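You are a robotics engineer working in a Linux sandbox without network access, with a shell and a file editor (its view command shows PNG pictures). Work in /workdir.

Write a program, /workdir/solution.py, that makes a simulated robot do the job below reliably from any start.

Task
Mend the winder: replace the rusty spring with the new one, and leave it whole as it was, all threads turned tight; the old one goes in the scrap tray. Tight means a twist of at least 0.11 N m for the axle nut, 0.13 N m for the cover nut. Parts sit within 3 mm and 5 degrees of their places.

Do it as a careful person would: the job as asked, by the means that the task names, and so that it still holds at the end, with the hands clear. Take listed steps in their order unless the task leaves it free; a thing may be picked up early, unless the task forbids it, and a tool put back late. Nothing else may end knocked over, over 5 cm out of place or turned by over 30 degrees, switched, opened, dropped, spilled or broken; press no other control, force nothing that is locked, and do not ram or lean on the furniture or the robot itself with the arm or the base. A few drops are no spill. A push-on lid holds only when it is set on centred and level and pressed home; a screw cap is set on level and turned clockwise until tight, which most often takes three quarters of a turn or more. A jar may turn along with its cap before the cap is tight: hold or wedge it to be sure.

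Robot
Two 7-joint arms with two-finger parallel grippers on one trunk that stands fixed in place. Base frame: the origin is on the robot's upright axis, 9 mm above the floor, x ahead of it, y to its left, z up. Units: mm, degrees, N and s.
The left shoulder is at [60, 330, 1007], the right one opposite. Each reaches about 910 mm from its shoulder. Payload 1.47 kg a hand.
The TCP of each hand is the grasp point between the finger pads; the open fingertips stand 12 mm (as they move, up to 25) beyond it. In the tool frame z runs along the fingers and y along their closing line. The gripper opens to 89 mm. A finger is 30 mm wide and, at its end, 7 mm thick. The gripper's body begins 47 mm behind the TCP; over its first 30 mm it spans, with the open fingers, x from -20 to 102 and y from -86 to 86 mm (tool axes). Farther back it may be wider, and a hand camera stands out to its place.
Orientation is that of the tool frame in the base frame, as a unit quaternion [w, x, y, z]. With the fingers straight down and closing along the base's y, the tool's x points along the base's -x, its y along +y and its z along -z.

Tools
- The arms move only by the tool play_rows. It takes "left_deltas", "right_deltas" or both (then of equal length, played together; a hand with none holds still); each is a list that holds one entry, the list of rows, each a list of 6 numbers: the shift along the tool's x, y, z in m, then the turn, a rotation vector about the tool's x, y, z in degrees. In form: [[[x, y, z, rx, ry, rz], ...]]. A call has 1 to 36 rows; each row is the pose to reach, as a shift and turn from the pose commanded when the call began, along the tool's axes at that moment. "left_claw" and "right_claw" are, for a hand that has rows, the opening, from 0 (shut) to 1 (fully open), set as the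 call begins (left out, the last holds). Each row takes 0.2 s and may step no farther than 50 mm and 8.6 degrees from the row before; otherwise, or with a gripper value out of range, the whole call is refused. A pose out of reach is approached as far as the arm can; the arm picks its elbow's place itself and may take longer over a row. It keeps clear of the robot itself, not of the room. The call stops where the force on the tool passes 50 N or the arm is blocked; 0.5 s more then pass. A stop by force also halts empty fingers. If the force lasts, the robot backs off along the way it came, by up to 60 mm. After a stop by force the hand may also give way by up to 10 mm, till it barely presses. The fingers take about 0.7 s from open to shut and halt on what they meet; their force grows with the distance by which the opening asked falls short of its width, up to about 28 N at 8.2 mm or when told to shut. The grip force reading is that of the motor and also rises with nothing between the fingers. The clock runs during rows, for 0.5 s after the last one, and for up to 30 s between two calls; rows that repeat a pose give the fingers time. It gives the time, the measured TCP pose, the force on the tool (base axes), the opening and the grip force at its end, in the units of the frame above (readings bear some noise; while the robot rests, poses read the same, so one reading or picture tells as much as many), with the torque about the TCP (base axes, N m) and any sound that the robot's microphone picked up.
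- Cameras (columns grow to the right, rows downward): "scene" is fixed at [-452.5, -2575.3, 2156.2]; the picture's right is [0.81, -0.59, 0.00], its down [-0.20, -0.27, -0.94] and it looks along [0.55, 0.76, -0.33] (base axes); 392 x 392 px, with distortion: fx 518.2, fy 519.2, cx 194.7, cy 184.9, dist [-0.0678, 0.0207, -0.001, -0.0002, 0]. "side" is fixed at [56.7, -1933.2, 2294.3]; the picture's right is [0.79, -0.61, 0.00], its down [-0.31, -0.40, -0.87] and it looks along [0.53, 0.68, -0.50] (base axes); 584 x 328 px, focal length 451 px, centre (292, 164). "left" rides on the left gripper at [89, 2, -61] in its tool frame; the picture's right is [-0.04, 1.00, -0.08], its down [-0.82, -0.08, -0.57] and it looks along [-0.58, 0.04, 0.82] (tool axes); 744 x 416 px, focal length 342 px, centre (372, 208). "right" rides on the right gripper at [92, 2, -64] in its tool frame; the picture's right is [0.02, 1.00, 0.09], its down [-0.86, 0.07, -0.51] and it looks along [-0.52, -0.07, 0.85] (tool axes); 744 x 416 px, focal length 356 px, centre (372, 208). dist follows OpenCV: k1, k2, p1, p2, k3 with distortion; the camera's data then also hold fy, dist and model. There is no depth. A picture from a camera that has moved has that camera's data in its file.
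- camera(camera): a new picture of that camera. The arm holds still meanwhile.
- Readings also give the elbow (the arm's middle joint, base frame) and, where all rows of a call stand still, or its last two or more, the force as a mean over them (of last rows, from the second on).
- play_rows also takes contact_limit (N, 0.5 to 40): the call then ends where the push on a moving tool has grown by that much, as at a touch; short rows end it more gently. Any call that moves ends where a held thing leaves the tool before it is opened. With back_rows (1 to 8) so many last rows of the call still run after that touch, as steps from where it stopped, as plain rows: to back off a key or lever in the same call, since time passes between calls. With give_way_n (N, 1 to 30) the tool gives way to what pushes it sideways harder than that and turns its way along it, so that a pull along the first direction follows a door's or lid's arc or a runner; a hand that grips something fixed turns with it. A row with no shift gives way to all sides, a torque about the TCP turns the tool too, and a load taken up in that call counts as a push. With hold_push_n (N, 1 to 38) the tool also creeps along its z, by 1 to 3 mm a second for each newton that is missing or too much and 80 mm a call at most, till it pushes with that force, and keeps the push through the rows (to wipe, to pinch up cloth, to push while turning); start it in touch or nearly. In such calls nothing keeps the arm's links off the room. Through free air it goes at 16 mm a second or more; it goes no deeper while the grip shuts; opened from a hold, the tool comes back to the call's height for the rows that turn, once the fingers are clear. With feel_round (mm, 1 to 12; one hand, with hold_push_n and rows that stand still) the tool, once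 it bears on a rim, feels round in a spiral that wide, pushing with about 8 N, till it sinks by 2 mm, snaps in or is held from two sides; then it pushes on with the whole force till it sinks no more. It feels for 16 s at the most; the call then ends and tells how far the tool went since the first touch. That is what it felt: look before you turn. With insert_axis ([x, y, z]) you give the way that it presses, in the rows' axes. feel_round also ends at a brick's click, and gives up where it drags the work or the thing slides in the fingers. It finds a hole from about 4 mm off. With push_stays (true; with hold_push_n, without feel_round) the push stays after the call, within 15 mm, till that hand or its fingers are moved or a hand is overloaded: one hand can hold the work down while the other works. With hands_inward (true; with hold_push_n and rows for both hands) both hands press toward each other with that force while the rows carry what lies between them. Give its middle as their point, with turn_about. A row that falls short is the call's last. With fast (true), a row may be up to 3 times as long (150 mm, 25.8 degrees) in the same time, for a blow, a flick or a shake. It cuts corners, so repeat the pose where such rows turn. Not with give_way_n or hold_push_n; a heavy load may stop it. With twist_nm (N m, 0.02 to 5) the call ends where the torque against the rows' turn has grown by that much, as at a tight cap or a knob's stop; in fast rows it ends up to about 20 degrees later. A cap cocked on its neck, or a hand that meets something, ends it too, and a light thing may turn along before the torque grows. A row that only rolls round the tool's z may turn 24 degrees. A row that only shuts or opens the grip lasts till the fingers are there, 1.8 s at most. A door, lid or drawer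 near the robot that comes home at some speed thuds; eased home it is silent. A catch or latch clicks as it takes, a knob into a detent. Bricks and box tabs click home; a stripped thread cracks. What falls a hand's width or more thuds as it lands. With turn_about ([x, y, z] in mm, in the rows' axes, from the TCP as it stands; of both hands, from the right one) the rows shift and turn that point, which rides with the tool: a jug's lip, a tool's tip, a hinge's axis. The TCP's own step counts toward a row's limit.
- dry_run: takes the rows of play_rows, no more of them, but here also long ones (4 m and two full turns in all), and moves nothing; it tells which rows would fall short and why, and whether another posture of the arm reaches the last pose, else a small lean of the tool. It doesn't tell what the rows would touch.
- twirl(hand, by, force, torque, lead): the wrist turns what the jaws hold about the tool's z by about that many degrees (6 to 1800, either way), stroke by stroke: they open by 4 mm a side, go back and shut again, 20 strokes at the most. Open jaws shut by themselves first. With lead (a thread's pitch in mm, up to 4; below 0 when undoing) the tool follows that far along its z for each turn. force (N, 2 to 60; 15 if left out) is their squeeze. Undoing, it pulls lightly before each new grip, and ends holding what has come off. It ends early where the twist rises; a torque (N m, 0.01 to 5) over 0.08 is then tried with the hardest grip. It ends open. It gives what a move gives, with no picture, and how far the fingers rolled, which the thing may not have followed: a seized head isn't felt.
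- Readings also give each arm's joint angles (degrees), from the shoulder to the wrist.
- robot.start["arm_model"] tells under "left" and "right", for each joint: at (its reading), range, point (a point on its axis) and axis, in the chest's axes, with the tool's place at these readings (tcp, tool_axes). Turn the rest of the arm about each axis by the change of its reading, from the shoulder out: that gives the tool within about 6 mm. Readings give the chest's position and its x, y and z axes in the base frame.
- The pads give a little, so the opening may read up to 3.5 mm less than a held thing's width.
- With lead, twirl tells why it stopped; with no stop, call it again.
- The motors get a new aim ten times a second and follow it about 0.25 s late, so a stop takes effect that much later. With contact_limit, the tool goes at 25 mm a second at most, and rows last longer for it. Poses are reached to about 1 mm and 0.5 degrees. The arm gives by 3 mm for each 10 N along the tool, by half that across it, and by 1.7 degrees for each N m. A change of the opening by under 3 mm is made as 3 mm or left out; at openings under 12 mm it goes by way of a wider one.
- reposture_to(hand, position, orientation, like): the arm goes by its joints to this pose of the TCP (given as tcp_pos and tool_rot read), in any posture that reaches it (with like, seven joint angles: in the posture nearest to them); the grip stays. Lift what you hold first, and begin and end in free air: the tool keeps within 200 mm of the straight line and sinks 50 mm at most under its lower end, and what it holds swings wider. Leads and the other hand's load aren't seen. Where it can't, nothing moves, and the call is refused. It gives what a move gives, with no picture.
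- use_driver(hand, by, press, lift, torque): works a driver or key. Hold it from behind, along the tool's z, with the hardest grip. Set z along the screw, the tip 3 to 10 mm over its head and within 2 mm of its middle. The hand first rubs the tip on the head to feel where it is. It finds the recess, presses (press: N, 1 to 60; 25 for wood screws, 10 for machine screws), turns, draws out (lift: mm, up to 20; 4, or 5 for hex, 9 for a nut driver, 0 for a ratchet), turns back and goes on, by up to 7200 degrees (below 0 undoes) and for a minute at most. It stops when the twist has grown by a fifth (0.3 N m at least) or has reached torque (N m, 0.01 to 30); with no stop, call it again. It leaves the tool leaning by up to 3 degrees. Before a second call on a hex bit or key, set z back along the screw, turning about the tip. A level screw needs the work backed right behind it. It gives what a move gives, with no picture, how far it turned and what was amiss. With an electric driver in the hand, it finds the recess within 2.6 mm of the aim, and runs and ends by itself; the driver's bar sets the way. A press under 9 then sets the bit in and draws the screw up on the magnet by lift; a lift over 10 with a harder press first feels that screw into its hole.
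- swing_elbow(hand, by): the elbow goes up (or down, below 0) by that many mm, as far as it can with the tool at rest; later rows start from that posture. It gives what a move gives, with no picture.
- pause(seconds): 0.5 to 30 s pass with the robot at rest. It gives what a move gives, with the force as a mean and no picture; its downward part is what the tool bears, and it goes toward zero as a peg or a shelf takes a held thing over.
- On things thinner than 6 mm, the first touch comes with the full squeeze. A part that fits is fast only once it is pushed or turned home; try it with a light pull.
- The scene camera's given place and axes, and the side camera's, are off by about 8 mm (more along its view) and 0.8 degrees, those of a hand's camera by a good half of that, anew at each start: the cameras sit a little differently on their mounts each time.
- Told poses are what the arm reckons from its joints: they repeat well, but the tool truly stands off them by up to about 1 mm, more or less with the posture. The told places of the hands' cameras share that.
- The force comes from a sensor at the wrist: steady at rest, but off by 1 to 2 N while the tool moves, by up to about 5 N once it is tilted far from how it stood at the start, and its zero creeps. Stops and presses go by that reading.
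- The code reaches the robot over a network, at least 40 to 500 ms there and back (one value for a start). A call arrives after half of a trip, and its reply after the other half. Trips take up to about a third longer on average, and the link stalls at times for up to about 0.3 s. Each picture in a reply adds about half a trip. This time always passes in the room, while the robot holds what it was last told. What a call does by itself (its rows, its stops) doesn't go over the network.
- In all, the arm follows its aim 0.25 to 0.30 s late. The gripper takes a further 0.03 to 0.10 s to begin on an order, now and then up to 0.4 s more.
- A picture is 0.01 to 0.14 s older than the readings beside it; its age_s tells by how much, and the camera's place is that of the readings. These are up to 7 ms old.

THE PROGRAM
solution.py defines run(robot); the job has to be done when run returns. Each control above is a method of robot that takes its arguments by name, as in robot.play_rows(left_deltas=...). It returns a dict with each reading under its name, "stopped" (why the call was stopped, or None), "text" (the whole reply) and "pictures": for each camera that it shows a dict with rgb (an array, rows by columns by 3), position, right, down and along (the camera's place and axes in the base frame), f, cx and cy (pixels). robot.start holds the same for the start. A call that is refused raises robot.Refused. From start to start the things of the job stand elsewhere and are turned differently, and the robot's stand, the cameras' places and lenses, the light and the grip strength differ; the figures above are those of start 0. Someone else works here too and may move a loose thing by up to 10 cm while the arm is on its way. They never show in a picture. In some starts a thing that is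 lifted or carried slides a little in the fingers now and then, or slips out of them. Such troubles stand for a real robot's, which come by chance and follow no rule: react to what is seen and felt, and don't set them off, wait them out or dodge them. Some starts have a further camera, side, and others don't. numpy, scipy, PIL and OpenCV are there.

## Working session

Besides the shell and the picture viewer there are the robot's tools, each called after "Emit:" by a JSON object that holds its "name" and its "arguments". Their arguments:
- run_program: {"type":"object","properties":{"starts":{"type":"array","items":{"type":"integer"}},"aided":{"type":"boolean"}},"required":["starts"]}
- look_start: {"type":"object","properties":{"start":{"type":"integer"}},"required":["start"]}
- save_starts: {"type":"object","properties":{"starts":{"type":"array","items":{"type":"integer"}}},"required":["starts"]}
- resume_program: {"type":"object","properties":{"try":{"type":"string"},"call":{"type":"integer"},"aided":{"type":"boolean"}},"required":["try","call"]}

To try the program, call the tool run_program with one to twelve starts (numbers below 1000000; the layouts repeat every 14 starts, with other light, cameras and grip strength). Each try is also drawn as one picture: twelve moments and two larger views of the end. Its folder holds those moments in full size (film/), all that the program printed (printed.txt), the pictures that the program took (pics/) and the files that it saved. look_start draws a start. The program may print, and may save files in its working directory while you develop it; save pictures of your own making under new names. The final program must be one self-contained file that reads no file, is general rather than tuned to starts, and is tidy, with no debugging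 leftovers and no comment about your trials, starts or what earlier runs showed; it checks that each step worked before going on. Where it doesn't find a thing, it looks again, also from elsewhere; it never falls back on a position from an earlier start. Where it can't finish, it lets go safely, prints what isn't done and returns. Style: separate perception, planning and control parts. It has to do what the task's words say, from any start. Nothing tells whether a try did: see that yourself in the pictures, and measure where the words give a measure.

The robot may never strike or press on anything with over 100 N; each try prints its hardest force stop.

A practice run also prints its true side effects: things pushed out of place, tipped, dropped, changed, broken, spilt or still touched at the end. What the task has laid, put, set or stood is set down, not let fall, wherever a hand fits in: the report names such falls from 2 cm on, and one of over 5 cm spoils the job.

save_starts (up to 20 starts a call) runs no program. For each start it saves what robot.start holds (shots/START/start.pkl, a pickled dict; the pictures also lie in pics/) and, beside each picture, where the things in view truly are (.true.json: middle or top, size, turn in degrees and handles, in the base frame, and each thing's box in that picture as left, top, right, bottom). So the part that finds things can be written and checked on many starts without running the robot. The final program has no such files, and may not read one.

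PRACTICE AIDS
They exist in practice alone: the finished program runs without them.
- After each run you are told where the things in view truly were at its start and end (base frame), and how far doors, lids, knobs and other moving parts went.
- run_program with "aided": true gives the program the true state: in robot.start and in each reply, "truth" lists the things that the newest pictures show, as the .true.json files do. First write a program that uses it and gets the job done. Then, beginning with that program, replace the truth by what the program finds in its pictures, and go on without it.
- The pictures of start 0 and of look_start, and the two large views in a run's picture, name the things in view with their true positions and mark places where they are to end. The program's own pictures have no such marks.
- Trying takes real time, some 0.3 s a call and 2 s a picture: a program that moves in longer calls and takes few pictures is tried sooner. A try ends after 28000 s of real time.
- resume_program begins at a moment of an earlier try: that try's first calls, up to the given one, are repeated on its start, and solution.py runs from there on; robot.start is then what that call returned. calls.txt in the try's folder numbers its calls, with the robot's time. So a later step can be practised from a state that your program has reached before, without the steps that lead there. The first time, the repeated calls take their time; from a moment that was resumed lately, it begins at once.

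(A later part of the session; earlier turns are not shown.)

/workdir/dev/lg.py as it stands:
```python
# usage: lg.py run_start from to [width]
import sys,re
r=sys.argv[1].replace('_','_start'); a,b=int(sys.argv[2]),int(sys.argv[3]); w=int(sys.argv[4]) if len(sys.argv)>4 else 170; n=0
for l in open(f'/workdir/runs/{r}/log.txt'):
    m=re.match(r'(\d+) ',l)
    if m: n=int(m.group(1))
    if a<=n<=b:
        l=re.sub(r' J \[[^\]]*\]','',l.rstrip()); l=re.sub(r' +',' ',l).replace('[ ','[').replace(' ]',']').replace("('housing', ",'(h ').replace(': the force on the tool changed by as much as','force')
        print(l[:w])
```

Emit:
{"name": "run_program", "arguments": {"starts": [203,212,213,214,215,216,217,218,219,220,221,222], "aided": true}}

```text
start 203: the program ran to its end; ended at 1143 s after 546 calls; force stops 0; side effects: none; picture: runs/032_start203/film.png
truly, at the start (base frame, mm): new spring middle [725.0, -86.0, 748.0], turned 164.0 degrees; winder cover middle [708.0, 66.0, 779.0], turned -83.0 degrees; cover nut middle [660.0, 122.0, 788.0], turned -34.0 degrees; cover nut middle [756.0, 9.0, 787.0], turned -83.0 degrees; winder scrap top [752.0, -179.0, 746.0], turned 12.0 degrees; winder work board middle [669.0, 61.0, 739.0], turned -83.0 degrees; winder housing middle [708.0, 66.0, 767.0], turned -83.0 degrees
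truly, at the end (base frame, mm): winder cover middle [712.0, 64.0, 779.0], turned -84.0 degrees; cover nut middle [665.0, 121.0, 787.0], turned 92.0 degrees; cover nut middle [760.0, 7.0, 787.0], turned -109.0 degrees; rusty spring middle [756.0, -181.0, 752.0], turned -75.0 degrees; winder scrap top [756.0, -181.0, 746.0], turned 12.0 degrees; scrap tray middle [756.0, -181.0, 754.0], turned 12.0 degrees; winder housing middle [713.0, 64.0, 767.0], turned -84.0 degrees; winder work board middle [673.0, 59.0, 739.0], turned -83.0 degrees
[t1143 c546] The winder is mended and the rusty spring is in the scrap tray.

start 212: the program ran to its end; ended at 1000 s after 536 calls; force stops 0; side effects: none; picture: runs/032_start212/film.png
truly, at the start (base frame, mm): new spring middle [705.0, -38.0, 753.0], turned 76.0 degrees; winder cover middle [726.0, 116.0, 785.0], turned -89.0 degrees; cover nut middle [683.0, 177.0, 792.0], turned -89.0 degrees; cover nut middle [768.0, 55.0, 794.0], turned 174.0 degrees; winder scrap top [705.0, -140.0, 751.0], turned 7.0 degrees; winder work board middle [685.0, 115.0, 744.0], turned -89.0 degrees; winder housing middle [726.0, 116.0, 773.0], turned -89.0 degrees; scrap tray middle [705.0, -140.0, 759.0], turned 7.0 degrees
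truly, at the end (base frame, mm): new spring middle [725.0, 137.0, 757.0], turned 74.0 degrees; winder cover middle [725.0, 116.0, 785.0], turned -89.0 degrees; cover nut middle [684.0, 177.0, 792.0], turned -47.0 degrees; cover nut middle [768.0, 54.0, 792.0], turned 20.0 degrees; rusty spring middle [704.0, -140.0, 757.0], turned -83.0 degrees; winder scrap top [705.0, -140.0, 751.0], turned 7.0 degrees; scrap tray middle [705.0, -140.0, 759.0], turned 7.0 degrees; winder work board middle [686.0, 114.0, 744.0], turned -89.0 degrees; winder housing middle [726.0, 115.0, 773.0], turned -89.0 degrees
[t1000 c536] The winder is mended and the rusty spring is in the scrap tray.

start 213: the program ran to its end; ended at 1042 s after 504 calls; force stops 0; side effects: none; picture: runs/032_start213/film.png
truly, at the start (base frame, mm): new spring middle [640.0, 1.0, 759.0], turned 97.0 degrees; winder cover middle [736.0, 146.0, 791.0], turned -92.0 degrees; cover nut middle [697.0, 209.0, 799.0], turned 32.0 degrees; cover nut middle [774.0, 82.0, 799.0], turned 173.0 degrees; winder scrap top [819.0, -114.0, 757.0], turned 152.0 degrees
truly, at the end (base frame, mm): new spring middle [736.0, 169.0, 763.0], turned 97.0 degrees; winder cover middle [735.0, 147.0, 790.0], turned -93.0 degrees; cover nut middle [697.0, 210.0, 798.0], turned 163.0 degrees; cover nut middle [773.0, 82.0, 798.0], turned -4.0 degrees; rusty spring middle [818.0, -111.0, 763.0], turned -118.0 degrees; winder scrap top [819.0, -113.0, 757.0], turned 152.0 degrees; winder work board middle [695.0, 147.0, 750.0], turned -92.0 degrees; winder housing middle [735.0, 146.0, 778.0], turned -93.0 degrees; scrap tray middle [819.0, -113.0, 765.0], turned 152.0 degrees
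[t1042 c504] The winder is mended and the rusty spring is in the scrap tray.

start 214: the program ran to its end; ended at 1021 s after 516 calls; force stops 0; side effects: none; picture: runs/032_start214/film.png
truly, at the start (base frame, mm): new spring middle [821.0, -20.0, 747.0], turned -89.0 degrees; winder cover middle [720.0, 97.0, 779.0], turned -90.0 degrees; cover nut middle [679.0, 159.0, 786.0], turned -90.0 degrees; cover nut middle [761.0, 35.0, 788.0], turned -132.0 degrees; winder scrap top [692.0, -150.0, 745.0], turned -98.0 degrees; winder work board middle [680.0, 97.0, 738.0], turned -90.0 degrees; winder housing middle [720.0, 97.0, 766.0], turned -90.0 degrees
truly, at the end (base frame, mm): new spring middle [720.0, 119.0, 751.0], turned -105.0 degrees; winder cover middle [720.0, 97.0, 779.0], turned -90.0 degrees; cover nut middle [680.0, 159.0, 786.0], turned -56.0 degrees; cover nut middle [761.0, 35.0, 786.0], turned 130.0 degrees; rusty spring middle [693.0, -150.0, 751.0], turned -92.0 degrees; winder scrap top [692.0, -150.0, 745.0], turned -98.0 degrees; scrap tray middle [692.0, -150.0, 753.0], turned -98.0 degrees; winder work board middle [680.0, 97.0, 738.0], turned -90.0 degrees; winder housing middle [720.0, 97.0, 766.0], turned -90.0 degrees; shutter winder leaflet middle [968.0, 132.0, 859.0], turned -93.0 degrees
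[t1021 c516] The winder is mended and the rusty spring is in the scrap tray.

start 215: the program ran to its end; ended at 948 s after 508 calls; force stops 0; side effects: none; picture: runs/032_start215/film.png
truly, at the start (base frame, mm): new spring middle [610.0, 52.0, 757.0], turned 119.0 degrees; winder cover middle [730.0, 124.0, 788.0], turned -86.0 degrees; cover nut middle [685.0, 183.0, 796.0], turned -86.0 degrees; cover nut middle [775.0, 65.0, 797.0], turned -151.0 degrees; winder scrap top [750.0, -109.0, 755.0], turned 134.0 degrees; scrap tray middle [750.0, -109.0, 763.0], turned 134.0 degrees; winder work board middle [690.0, 121.0, 748.0], turned -86.0 degrees; winder housing middle [730.0, 124.0, 776.0], turned -86.0 degrees
truly, at the end (base frame, mm): winder cover middle [729.0, 125.0, 788.0], turned -87.0 degrees; cover nut middle [686.0, 184.0, 796.0], turned -45.0 degrees; cover nut middle [775.0, 65.0, 796.0], turned 45.0 degrees; rusty spring middle [750.0, -107.0, 761.0], turned -47.0 degrees; winder scrap top [750.0, -108.0, 755.0], turned 134.0 degrees; winder work board middle [690.0, 122.0, 748.0], turned -86.0 degrees; winder housing middle [730.0, 124.0, 776.0], turned -87.0 degrees; scrap tray middle [750.0, -108.0, 763.0], turned 134.0 degrees
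[t948 c508] The winder is mended and the rusty spring is in the scrap tray.

start 216: the program ran to its end; ended at 1092 s after 563 calls; force stops 0; side effects: none; picture: runs/032_start216/film.png
truly, at the start (base frame, mm): new spring middle [645.0, 82.0, 744.0], turned 133.0 degrees; winder cover middle [737.0, 119.0, 775.0], turned -87.0 degrees; cover nut middle [692.0, 178.0, 783.0], turned -87.0 degrees; cover nut middle [782.0, 59.0, 784.0], turned -8.0 degrees; winder scrap top [756.0, -132.0, 742.0], turned -88.0 degrees; scrap tray middle [756.0, -132.0, 750.0], turned -88.0 degrees; winder work board middle [697.0, 116.0, 735.0], turned -87.0 degrees; winder housing middle [737.0, 119.0, 763.0], turned -87.0 degrees
truly, at the end (base frame, mm): winder cover middle [737.0, 119.0, 775.0], turned -87.0 degrees; cover nut middle [693.0, 179.0, 783.0], turned -45.0 degrees; cover nut middle [781.0, 59.0, 783.0], turned -141.0 degrees; rusty spring middle [756.0, -131.0, 748.0], turned -89.0 degrees; winder scrap top [756.0, -132.0, 742.0], turned -88.0 degrees; scrap tray middle [756.0, -132.0, 750.0], turned -88.0 degrees; winder work board middle [697.0, 116.0, 735.0], turned -87.0 degrees; winder housing middle [737.0, 119.0, 763.0], turned -87.0 degrees
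[t1091 c563] The winder is mended and the rusty spring is in the scrap tray.

start 217: the program ran to its end; ended at 1117 s after 519 calls; force stops 1, the hardest at 50 N; side effects: none; picture: runs/032_start217/film.png
truly, at the start (base frame, mm): new spring middle [725.0, -87.0, 748.0], turned 164.0 degrees; winder cover middle [708.0, 65.0, 779.0], turned -83.0 degrees; cover nut middle [660.0, 122.0, 788.0], turned -34.0 degrees; cover nut middle [756.0, 9.0, 787.0], turned -83.0 degrees; winder scrap top [752.0, -179.0, 746.0], turned 12.0 degrees
truly, at the end (base frame, mm): new spring middle [709.0, 86.0, 752.0], turned 163.0 degrees; winder cover middle [710.0, 64.0, 779.0], turned -84.0 degrees; cover nut middle [663.0, 121.0, 787.0], turned 93.0 degrees; cover nut middle [759.0, 7.0, 787.0], turned -112.0 degrees; rusty spring middle [755.0, -182.0, 752.0], turned -77.0 degrees; winder scrap top [754.0, -182.0, 746.0], turned 12.0 degrees; scrap tray middle [754.0, -182.0, 754.0], turned 12.0 degrees; winder housing middle [711.0, 64.0, 767.0], turned -84.0 degrees; winder work board middle [671.0, 59.0, 739.0], turned -83.0 degrees
[t1117 c519] The winder is mended and the rusty spring is in the scrap tray.

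start 218: the program ran to its end; ended at 1141 s after 525 calls; force stops 0; side effects: none; picture: runs/032_start218/film.png
truly, at the start (base frame, mm): new spring middle [766.0, 14.0, 748.0], turned 176.0 degrees; winder cover middle [736.0, 135.0, 780.0], turned -94.0 degrees; cover nut middle [699.0, 200.0, 788.0], turned -58.0 degrees; winder scrap top [685.0, -117.0, 746.0], turned 164.0 degrees; scrap tray middle [685.0, -117.0, 754.0], turned 164.0 degrees; winder work board middle [696.0, 138.0, 739.0], turned -94.0 degrees; winder housing middle [736.0, 135.0, 767.0], turned -94.0 degrees
truly, at the end (base frame, mm): new spring middle [737.0, 158.0, 752.0], turned -159.0 degrees; winder cover middle [735.0, 136.0, 780.0], turned -94.0 degrees; cover nut middle [699.0, 200.0, 787.0], turned 76.0 degrees; cover nut middle [772.0, 71.0, 787.0], turned 103.0 degrees; rusty spring middle [687.0, -115.0, 752.0], turned -105.0 degrees; winder scrap top [685.0, -116.0, 746.0], turned 164.0 degrees; winder work board middle [696.0, 138.0, 739.0], turned -94.0 degrees; scrap tray middle [685.0, -116.0, 754.0], turned 164.0 degrees; winder housing middle [736.0, 136.0, 767.0], turned -94.0 degrees
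[t1141 c525] The winder is mended and the rusty spring is in the scrap tray.

start 219: the program ran to its end; ended at 1057 s after 521 calls; force stops 0; side effects: none; picture: runs/032_start219/film.png
truly, at the start (base frame, mm): new spring middle [624.0, 75.0, 752.0], turned -121.0 degrees; winder cover middle [745.0, 123.0, 784.0], turned -83.0 degrees; cover nut middle [697.0, 180.0, 792.0], turned 61.0 degrees; winder scrap top [744.0, -140.0, 750.0], turned 168.0 degrees; winder work board middle [705.0, 118.0, 743.0], turned -83.0 degrees; winder housing middle [745.0, 123.0, 771.0], turned -83.0 degrees; scrap tray middle [744.0, -140.0, 758.0], turned 168.0 degrees
truly, at the end (base frame, mm): new spring middle [743.0, 144.0, 756.0], turned -70.0 degrees; winder cover middle [745.0, 122.0, 783.0], turned -84.0 degrees; cover nut middle [698.0, 179.0, 791.0], turned 178.0 degrees; cover nut middle [794.0, 65.0, 791.0], turned -105.0 degrees; rusty spring middle [745.0, -142.0, 756.0], turned -100.0 degrees; winder scrap top [745.0, -141.0, 750.0], turned 168.0 degrees; scrap tray middle [745.0, -141.0, 758.0], turned 168.0 degrees; winder work board middle [706.0, 118.0, 743.0], turned -83.0 degrees; winder housing middle [746.0, 122.0, 771.0], turned -84.0 degrees
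[t1057 c521] The winder is mended and the rusty spring is in the scrap tray.

start 220: the program ran to its end; ended at 1059 s after 535 calls; force stops 0; side effects: none; picture: runs/032_start220/film.png
truly, at the start (base frame, mm): new spring middle [792.0, -5.0, 742.0], turned -175.0 degrees; winder cover middle [728.0, 117.0, 773.0], turned -95.0 degrees; cover nut middle [692.0, 183.0, 781.0], turned 130.0 degrees; cover nut middle [764.0, 52.0, 782.0], turned 47.0 degrees; winder scrap top [678.0, -137.0, 740.0], turned -5.0 degrees; winder work board middle [688.0, 121.0, 733.0], turned -95.0 degrees; winder housing middle [728.0, 117.0, 761.0], turned -95.0 degrees; scrap tray middle [678.0, -137.0, 748.0], turned -5.0 degrees
truly, at the end (base frame, mm): new spring middle [730.0, 139.0, 746.0], turned 180.0 degrees; winder cover middle [729.0, 116.0, 773.0], turned -95.0 degrees; cover nut middle [693.0, 182.0, 781.0], turned -96.0 degrees; cover nut middle [764.0, 51.0, 781.0], turned -115.0 degrees; rusty spring middle [680.0, -138.0, 746.0], turned -96.0 degrees; winder scrap top [679.0, -138.0, 740.0], turned -5.0 degrees; scrap tray middle [679.0, -138.0, 748.0], turned -5.0 degrees; winder work board middle [688.0, 120.0, 733.0], turned -95.0 degrees; winder housing middle [728.0, 117.0, 761.0], turned -95.0 degrees
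[t1059 c535] The winder is mended and the rusty spring is in the scrap tray.

start 221: the program ran to its end; ended at 1212 s after 533 calls; force stops 0; side effects: none; picture: runs/032_start221/film.png
truly, at the start (base frame, mm): new spring middle [694.0, -20.0, 758.0], turned 87.0 degrees; winder cover middle [723.0, 113.0, 789.0], turned -88.0 degrees; cover nut middle [680.0, 173.0, 797.0], turned -88.0 degrees; cover nut middle [766.0, 53.0, 798.0], turned 100.0 degrees; winder scrap top [732.0, -128.0, 756.0], turned 104.0 degrees; winder work board middle [683.0, 112.0, 749.0], turned -88.0 degrees; winder housing middle [723.0, 113.0, 777.0], turned -88.0 degrees; scrap tray middle [732.0, -128.0, 764.0], turned 104.0 degrees
truly, at the end (base frame, mm): new spring middle [723.0, 136.0, 762.0], turned 87.0 degrees; winder cover middle [723.0, 114.0, 789.0], turned -88.0 degrees; cover nut middle [680.0, 174.0, 797.0], turned -42.0 degrees; cover nut middle [766.0, 53.0, 797.0], turned -19.0 degrees; rusty spring middle [731.0, -128.0, 762.0], turned -76.0 degrees; winder scrap top [750.0, -123.0, 756.0], turned 104.0 degrees; winder work board middle [683.0, 112.0, 749.0], turned -88.0 degrees; winder housing middle [723.0, 113.0, 777.0], turned -88.0 degrees; scrap tray middle [750.0, -123.0, 764.0], turned 104.0 degrees
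[t1212 c533] The winder is mended and the rusty spring is in the scrap tray.

start 222: the program ran to its end; ended at 1071 s after 529 calls; force stops 0; side effects: none; picture: runs/032_start222/film.png
truly, at the start (base frame, mm): new spring middle [697.0, -51.0, 759.0], turned -119.0 degrees; winder cover middle [734.0, 114.0, 790.0], turned -87.0 degrees; cover nut middle [689.0, 173.0, 798.0], turned 9.0 degrees; cover nut middle [778.0, 54.0, 799.0], turned 3.0 degrees; winder scrap top [748.0, -139.0, 757.0], turned 19.0 degrees; scrap tray middle [748.0, -139.0, 765.0], turned 19.0 degrees; winder work board middle [694.0, 112.0, 750.0], turned -87.0 degrees; winder housing middle [734.0, 114.0, 778.0], turned -87.0 degrees
truly, at the end (base frame, mm): new spring middle [732.0, 137.0, 763.0], turned -119.0 degrees; winder cover middle [732.0, 116.0, 790.0], turned -87.0 degrees; cover nut middle [688.0, 175.0, 798.0], turned 138.0 degrees; cover nut middle [777.0, 55.0, 798.0], turned -153.0 degrees; rusty spring middle [748.0, -139.0, 763.0], turned -71.0 degrees; winder scrap top [747.0, -139.0, 757.0], turned 20.0 degrees; scrap tray middle [747.0, -139.0, 765.0], turned 20.0 degrees; winder work board middle [693.0, 113.0, 750.0], turned -87.0 degrees; winder housing middle [733.0, 115.0, 778.0], turned -87.0 degrees
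[t1070 c529] The winder is mended and the rusty spring is in the scrap tray.
```

```bash
cd /workdir; for r in runs/032_*; do echo == $r $(grep -c . $r/log.txt); grep '!! While' $r/log.txt; grep 'limit at 50' $r/log.txt | cut -c1-150; done; grep -n '^## [6-9]' runs/032_start221/log.txt; grep -n 'tray' runs/032_start221/log.txt | cut -c1-170
```

```text
== runs/032_start203 666
!! While trying to lay the rusty spring in the scrap tray: the fingers missed the rusty spring.
== runs/032_start212 658
== runs/032_start213 618
!! While trying to fit the new spring: the new spring is not to be seen where it was.
== runs/032_start214 629
== runs/032_start215 615
== runs/032_start216 670
== runs/032_start217 632
184 t397 L grip<close_on<pick [707.2  86.8 798.7] y6.3 l0.3 g29.9 F [0.1 0.3 0.8] Tz0.02 J [21, 57, 0, 59, 0, 65, 27] STOP  3 : the force on the tool 
== runs/032_start218 638
== runs/032_start219 632
!! While trying to fit the cover nut: a move fell short.
== runs/032_start220 678
!! While trying to lay the rusty spring in the scrap tray: the rusty spring is not to be seen where it was.
!! While trying to fit the cover nut: the cover nut is not to be seen where it was.
== runs/032_start221 646
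== runs/032_start222 642
211:## 6 take off the rusty spring call 182 t 426.1 cpu 2
229:## 7 lay the rusty spring in the scrap tray call 196 t 454.8 cpu 2
262:## 8 fit the new spring call 219 t 501.7 cpu 3
315:## 9 fit the reel call 255 t 577.1 cpu 3
19:   = tray scrap tray [ 733.2 -130.1  751.8] y103.4 l0.0 true [ 732. -128.  752.] y104 tilt 0 ERR [ 1.2 -2.1 -0.2]
24:17 PIC v007 view_of<find_tray<survey ('housing', [723.0, 113.0, 777.0], -88.0, 0)
25:   = tray scrap tray [ 732.5 -128.   751.8] y104.0 l0.0 true [ 732. -128.  752.] y104 tilt 0 ERR [ 0.5 -0.  -0.2]
229:## 7 lay the rusty spring in the scrap tray call 196 t 454.8 cpu 2
232:199 PIC v020 view_of<find_tray<is_in_tray ('housing', [723.0, 113.0, 777.0], -88.0, 0)
233:   = tray scrap tray [ 732.4 -127.7  751.8] y103.9 l0.0 true [ 732. -129.  752.] y104 tilt 0 ERR [ 0.4  1.3 -0.2]
260:219 PIC v024 view_of<find_tray<is_in_tray ('housing', [723.0, 113.0, 777.0], -88.0, 0)
261:   = tray scrap tray [ 749.9 -123.1  751.8] y104.0 l0.0 true [ 750. -123.  752.] y104 tilt 0 ERR [-0.1 -0.1 -0.2]
646:!! The winder is mended and the rusty spring is in the scrap tray.
```

```bash
cd /workdir && for s in 203 217; do echo == $s; grep -E '^##|PIC' runs/032_start$s/log.txt | sed "s/PIC v[0-9]* //; s/('housing', //" | awk '{k=$3 $4 $5; if ($1=="##" || k!=p) print; if($1!="##") p=k}' | cut -c1-90; done
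```

```text
== 203
## 0 find the winder call 0 t 0 cpu 0
4 first_sight_of_cover<survey [708.0, 66.0, 767.0], -83.0, 0)
## 1 take off the cover nut call 17 t 29.0 cpu 1
## 2 take off the cover nut call 52 t 116.0 cpu 1
## 3 take off the cover call 122 t 265.3 cpu 2
124 view_of<find<remove [712.0, 64.0, 767.0], -84.0, 0)
## 4 take off the axle nut call 136 t 290.5 cpu 2
## 5 take off the reel call 172 t 382.1 cpu 2
## 6 take off the rusty spring call 186 t 407.0 cpu 2
## 7 lay the rusty spring in the scrap tray call 200 t 435.5 cpu 2
## 8 fit the new spring call 240 t 513.5 cpu 4
## 9 fit the reel call 276 t 584.2 cpu 5
## 10 fit the axle nut call 295 t 613.3 cpu 5
## 11 fit the cover call 353 t 746.0 cpu 6
## 12 fit the cover nut call 372 t 777.4 cpu 6
483 view_of<check_home<install [713.0, 64.0, 767.0], -84.0, 0)
## 13 fit the cover nut call 483 t 996.6 cpu 7
== 217
## 0 find the winder call 0 t 0 cpu 0
4 first_sight_of_cover<survey [708.0, 65.0, 767.0], -83.0, 0)
## 1 take off the cover nut call 17 t 29.0 cpu 1
## 2 take off the cover nut call 52 t 116.0 cpu 1
54 view_of<find<remove [709.0, 66.0, 767.0], -83.0, 0)
## 3 take off the cover call 125 t 266.1 cpu 2
127 view_of<find<remove [709.0, 65.0, 767.0], -84.0, 0)
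## 4 take off the axle nut call 139 t 292.2 cpu 2
## 5 take off the reel call 175 t 384.3 cpu 2
## 6 take off the rusty spring call 189 t 409.6 cpu 2
## 7 lay the rusty spring in the scrap tray call 203 t 436.7 cpu 2
## 8 fit the new spring call 226 t 481.2 cpu 3
## 9 fit the reel call 262 t 551.3 cpu 3
## 10 fit the axle nut call 281 t 581.3 cpu 4
## 11 fit the cover call 338 t 718.8 cpu 4
## 12 fit the cover nut call 357 t 748.7 cpu 5
458 view_of<check_home<install [711.0, 63.0, 767.0], -84.0, 0)
## 13 fit the cover nut call 458 t 965.4 cpu 5
518 view_of<check_home<install [711.0, 64.0, 767.0], -84.0, 0)
```

```bash
cd /workdir && python dev/lg.py 032_221 209 219 210; echo; python dev/lg.py 032_217 178 186 130; echo;  python dev/lg.py 032_203 54 122 120 | awk '{$2="";$3="";print}' | sed 's/<remove//; s/<unscrew//' | cut -c1-90
```

```text
209 t485 R grip<close_on<pick [614.1 -17.6 776.8] y1.8 l0.2 g54.0 F [0.3 0.3 0.2] Tz0.01
210 t486 R grip<close_on<pick [614.9 -18.1 777.1] y1.8 l0.2 g52.0 F [0.1 0.5 0.5] Tz0.01
211 t488 R slide<draw_up<pick [615. -18.1 786.6] y1.8 l0.2 g52.0 F [0.3 0.3 -1.] Tz0.01
212 t491 R move<go<scrap [732.4 -127.8 813.2] y14.0 l0.2 g52.0 F [0.4 0.3 -1.1] Tz0.00
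213 PIC v023 check_hold<scrap (h [723.0, 113.0, 777.0], -88.0, 0)
 = held rusty spring [732.2 -127.8 787.1] y12.1 l0.1 true [732. -128. 788.] y-76 tilt 0 ERR [0.2 0.2 -0.9]
 = expected rusty spring [732.7 -127.7 787.6] y12.1 l0.1 true [732. -128. 788.] y-76 tilt 0 ERR [0.7 0.3 -0.4]
214 t493 R move<go<lay_down [733.1 -127. 811.] y14.0 l0.2 g52.0 F [0.7 0.4 -0.8] Tz0.00
215 t496 R slide<lay_down<scrap [733.4 -127.7 780.6] y14.0 l0.2 g52.0 F [0.5 0.2 -1.] Tz0.01 STOP 12 force was asked; the comma
216 t498 R grip<release<lay_down [733.2 -127.7 780.9] y14.0 l0.2 g60.4 F [0.5 0.2 -0.1] Tz0.01
217 t500 R move<release<lay_down [732.7 -127.2 840.1] y14.0 l0.3 g60.4 F [0.3 0.4 0.] Tz0.00
218 t502 R move<go<view_of [690.6 -134.6 925.1] y16.8 l20.0 g88.8 F [0.4 0.2 0.1] Tz0.00
219 PIC v024 view_of<find_tray<is_in_tray (h [723.0, 113.0, 777.0], -88.0, 0)
 = tray scrap tray [749.9 -123.1 751.8] y104.0 l0.0 true [750. -123. 752.] y104 tilt 0 ERR [-0.1 -0.1 -0.2]
## 8 fit the new spring call 219 t 501.7 cpu 3

178 t389 L move<go<straddle [705.9 85.4 828.4] y6.3 l0.1 g38.9 F [0. -0.2 0.3] Tz0.01
179 PIC v017 straddle<pick<remove (h [709.0, 65.0, 767.0], -83.0, 0)
 = winder winder housing [706.6 86.1 741.] y-83.2 l0.0 true [706.3 86.8 742.] y-83 tilt 0 ERR [0.2 -0.7 -1.]
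180 t391 L move<straddle<pick [706.5 86.8 820.] y6.3 l0.1 g38.9 F [0.3 0. 0.1] Tz0.01
181 t393 L slide<straddle<pick [706.5 85.8 799.] y6.3 l0.1 g38.9 F [0.3 -0.2 0.1] Tz0.01
182 t394 L grip<close_on<pick [706.6 85.8 799.1] y6.3 l0.1 g38.9 F [0.3 -0.1 -0.1] Tz0.01
183 t396 L grip<close_on<pick [706.6 85.8 799.1] y6.3 l0.1 g34.0 F [0.3 -0.1 -0.1] Tz0.01
184 t397 L grip<close_on<pick [707.2 86.8 798.7] y6.3 l0.3 g29.9 F [0.1 0.3 0.8] Tz0.02 STOP 3 : the force on the tool passed its 
185 t400 L slide<draw_up<pick [707.1 87.4 836.8] y6.3 l0.3 g29.9 F [0.2 -0.1 -1.1] Tz0.02
 spot reel [580. 77.4 741.4]
186 t402 L move<go<lay_down [580. 77.6 840.6] y6.3 l0.3 g29.9 F [0. -0.2 -0.9] Tz0.02

54   view_of<find (h [708.0, 66.0, 767.0], -83.0, 0)
=   cover nut [756.3 8.8 780.8] y0.0 l0.0 true [756. 9. 781.] y-83 tilt 0 ERR [0.3 -0.2 -0
55   move<go<straddle [752.4 9.7 840.9] y-24.8 l25.1 g28.3 F [-0.8 0. -0.3] Tz0.00
56   straddle (h [708.0, 66.0, 767.0], -83.0, 0)
=   housing [710.2 84.4 741.8] y-83.3 l0.0 true [705.3 87.8 742.] y-83 tilt 0 ERR [4.9 -3.
57   move<straddle [757.4 7.1 834.5] y-24.8 l25.1 g28.3 F [-0.7 -0.6 0.1] Tz0.04
58   slide<straddle [757.4 7. 811.5] y-24.8 l25.1 g28.3 F [-0.9 -0.3 -0.1] Tz0.02
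59   swing [761.1 9.3 813.2] y-79.8 l25.3 g28.8 F [-0.7 -0.6 0.2] Tz0.04
60   swing [758. 8.8 811.8] y30.6 l24.9 g19.9 F [-4.5 6.3 1.9] Tz-0.01
61   swing [760.3 9.1 812.1] y-79.8 l25.2 g28.8 F [-0.5 0.8 -0.3] Tz0.01
62   swing [758.4 8.6 811.7] y30.5 l24.8 g18.5 F [-5.1 6.1 2.1] Tz-0.03
63   swing [759.6 8.8 812.7] y-79.6 l25.3 g28.8 F [-0.5 0. 0.] Tz0.03
64   swing [758. 7.9 812.] y30.2 l25.1 g19.9 F [-1.9 4.2 1.] Tz-0.03
65   swing [759.8 9.6 812.6] y-79.8 l25.1 g28.8 F [-1.2 0.3 0.] Tz0.06
66   swing [757.9 7.4 812.1] y30.4 l24.7 g18.5 F [-4.8 5.4 2.] Tz-0.03
67   swing [760. 8.7 811.6] y-79.9 l25.1 g28.8 F [-1.6 -0.1 -1.] Tz0.10
68   swing [758. 7.5 811.7] y30.6 l24.8 g19.9 F [-4. 5. 1.] Tz-0.03
69   swing [760.6 9.5 811.7] y-79.8 l25.1 g28.8 F [-0.9 0.1 -0.2] Tz0.05
70   swing [757.7 7. 812.] y30.3 l24.7 g18.5 F [-1.7 3.3 1.3] Tz-0.04
71   swing [760.3 9.8 811.9] y-79.4 l25.0 g28.8 F [-0.9 0.1 0.] Tz0.04
72   swing [757.8 7. 812.] y30.4 l24.7 g19.9 F [-2.5 4.6 1.6] Tz-0.06
73   swing [761.1 9.8 812.] y-79.3 l25.2 g28.8 F [-1. 0.2 -0.3] Tz0.06
74   swing [757.8 6.5 812.2] y30.4 l24.8 g18.5 F [-2.6 4. 1.4] Tz-0.01
75   swing [760.2 9.7 812.3] y-79.7 l25.1 g28.8 F [-1.1 0.4 -0.7] Tz0.05
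76   swing [758. 6.5 812.5] y30.6 l24.9 g19.9 F [-2.6 3.4 1.6] Tz-0.03
77   swing [760.2 9.6 812.8] y-79.6 l25.3 g28.8 F [-1.6 -0.1 0.5] Tz0.08
78   swing [757.9 6.3 812.3] y30.2 l24.8 g18.5 F [-2.9 3.8 1.3] Tz-0.02
79   swing [759.9 9.1 813.4] y-79.9 l25.2 g28.8 F [-1.4 -0.4 0.1] Tz0.07
80   swing [757.8 6.2 812.5] y30.1 l25.0 g19.9 F [-1.7 2.7 1.3] Tz-0.01
81   swing [760.2 9.8 812.6] y-80.0 l25.1 g28.8 F [-0.8 0.2 -0.4] Tz0.04
82   swing [757.8 5.9 812.9] y30.5 l25.0 g18.5 F [-1.8 2.8 0.9] Tz0.00
83   swing [760.4 9.4 812.] y-79.6 l25.0 g28.8 F [-1.2 0.4 0.] Tz0.07
84   swing [758.4 6.1 812.1] y30.4 l24.8 g19.9 F [-2.4 3.2 0.5] Tz-0.03
85   swing [759.9 9.5 811.6] y-79.8 l25.1 g28.8 F [-1.2 0.2 -0.3] Tz0.06
86   swing [758.3 5.6 811.9] y30.5 l24.9 g18.7 F [-1.9 2.9 0.5] Tz0.01
87   swing [759.6 9.2 810.7] y-79.6 l25.2 g28.8 F [-1.1 0.3 -1.4] Tz0.06
88   swing [758. 5.6 811.8] y30.2 l25.0 g19.9 F [-0.7 2.6 1.3] Tz0.02
89   swing [760.3 9.3 812.1] y-79.7 l24.9 g28.8 F [-1.3 0. 0.] Tz0.08
90   swing [758.4 5.8 811.8] y30.5 l25.0 g18.7 F [-1.8 2.9 0.3] Tz-0.01
91   swing [760.5 10. 812.4] y-79.7 l25.1 g28.8 F [-1. 0.4 0.] Tz0.05
92   swing [758.4 5.6 811.9] y30.4 l24.9 g19.9 F [-1.1 2.5 0.3] Tz0.02
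93   swing [760.4 9.3 811.3] y-79.8 l25.3 g28.8 F [-0.7 0.1 -0.3] Tz0.03
94   swing [758. 5.8 812.2] y30.1 l24.8 g18.7 F [-1.7 2.8 1.] Tz-0.03
95   swing [759.8 9.2 811.9] y-79.9 l24.9 g28.8 F [-0.8 -0.1 -0.3] Tz0.04
96   swing<draw_off [757.7 8.2 811.5] y-19.7 l25.0 g19.9 F [-0.6 0.2 0.] Tz-0.02
97   grip<draw_off [757.1 7.1 811.3] y-19.8 l25.0 g28.8 F [-0.7 0.5 0.1] Tz-0.03
98   move<draw_off [758. 6.8 816.] y-19.8 l25.0 g28.8 F [-0.8 0.1 0.1] Tz-0.01
99   grip<close_on<draw_off [757.9 6.9 815.7] y-19.8 l25.0 g28.8 F [-0.8 0. 0.1] Tz-0.01
100   grip<close_on<draw_off [757.9 6.9 815.7] y-19.8 l25.0 g22.8 F [-0.8 0. 0.2] Tz0.00
101   grip<close_on<draw_off [758. 7.3 815.7] y-19.8 l24.9 g19.9 F [-0.6 0.8 0.1] Tz-0.01
102   swing<draw_off [757.7 6.5 815.8] y0.1 l25.0 g19.9 F [0.3 2. -0.1] Tz0.01
103   swing<draw_off [757.4 5.9 815.9] y10.3 l25.0 g19.9 F [0.8 2. -0.5] Tz0.00
104   swing<draw_off [757.4 5.6 816.5] y20.0 l24.9 g19.9 F [0.3 2.8 -0.6] Tz-0.01
105   swing<draw_off [756.6 5.2 818.2] y30.1 l25.0 g19.9 F [-1.3 3.2 -3.8] Tz-0.02
106   move<draw_off [757.7 5.3 816.] y30.2 l25.1 g19.9 F [-0.6 3.2 0.] Tz-0.01
107   swing [760.5 9. 812.7] y-80.0 l25.2 g28.8 F [-1.6 -0.1 0.] Tz0.09
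108   swing<draw_off [757.8 7.3 812.1] y-19.4 l25.2 g18.7 F [-0.4 -0.6 0.4] Tz0.04
109   grip<draw_off [757.8 7.4 812.] y-19.6 l25.2 g28.8 F [-0.9 -0.2 0.3] Tz0.01
110   move<draw_off [757.5 7.4 816.] y-19.6 l25.2 g28.8 F [-0.7 -0.4 -0.1] Tz0.02
111   grip<close_on<draw_off [757.5 7.4 816.1] y-19.6 l25.2 g28.8 F [-0.8 -0.3 -0.1] Tz0.0
112   grip<close_on<draw_off [757.5 7.4 816.1] y-19.6 l25.2 g22.8 F [-0.7 -0.4 -0.1] Tz0.0
113   grip<close_on<draw_off [757.5 7.4 816.1] y-19.6 l25.2 g18.5 F [-0.7 -0.4 -0.1] Tz0.0
114   swing<draw_off [757.5 6. 817.4] y0.4 l25.3 g18.5 F [-0.5 1.3 -0.1] Tz-0.03
115   swing<draw_off [757.4 5.7 817.7] y10.2 l25.2 g18.5 F [0.8 2.5 0.1] Tz-0.01
116   swing<draw_off [757.6 5.1 819.1] y20.3 l25.3 g18.5 F [-0.1 2. 0.] Tz-0.02
117   swing<draw_off [757.6 4.1 823.] y30.4 l25.1 g18.5 F [0.1 -0.7 0.2] Tz0.03
118   swing [757.6 7.2 831.2] y-24.5 l25.0 g18.5 F [-1. 0.4 0.2] Tz-0.02
spot   [600.3 -113.9 741.8]
119   move<go<lay_down [597.7 -111.2 836.1] y-39.3 l25.2 g18.5 F [-1. 0.2 0.] Tz0.01
120   slide<lay_down<park [597.3 -112. 772.4] y-39.3 l25.2 g18.5 F [-1.3 0.1 0.1] Tz0.04 S
121   grip<release<lay_down [597.3 -112. 772.4] y-39.3 l25.2 g28.8 F [-1.5 0. -0.3] Tz0.05
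122   move<release<lay_down [597.6 -111.6 835.2] y-39.3 l25.2 g28.8 F [-1.2 -0.2 0.] Tz0.0
##   off the cover call 122 t 265.3 cpu 2
```

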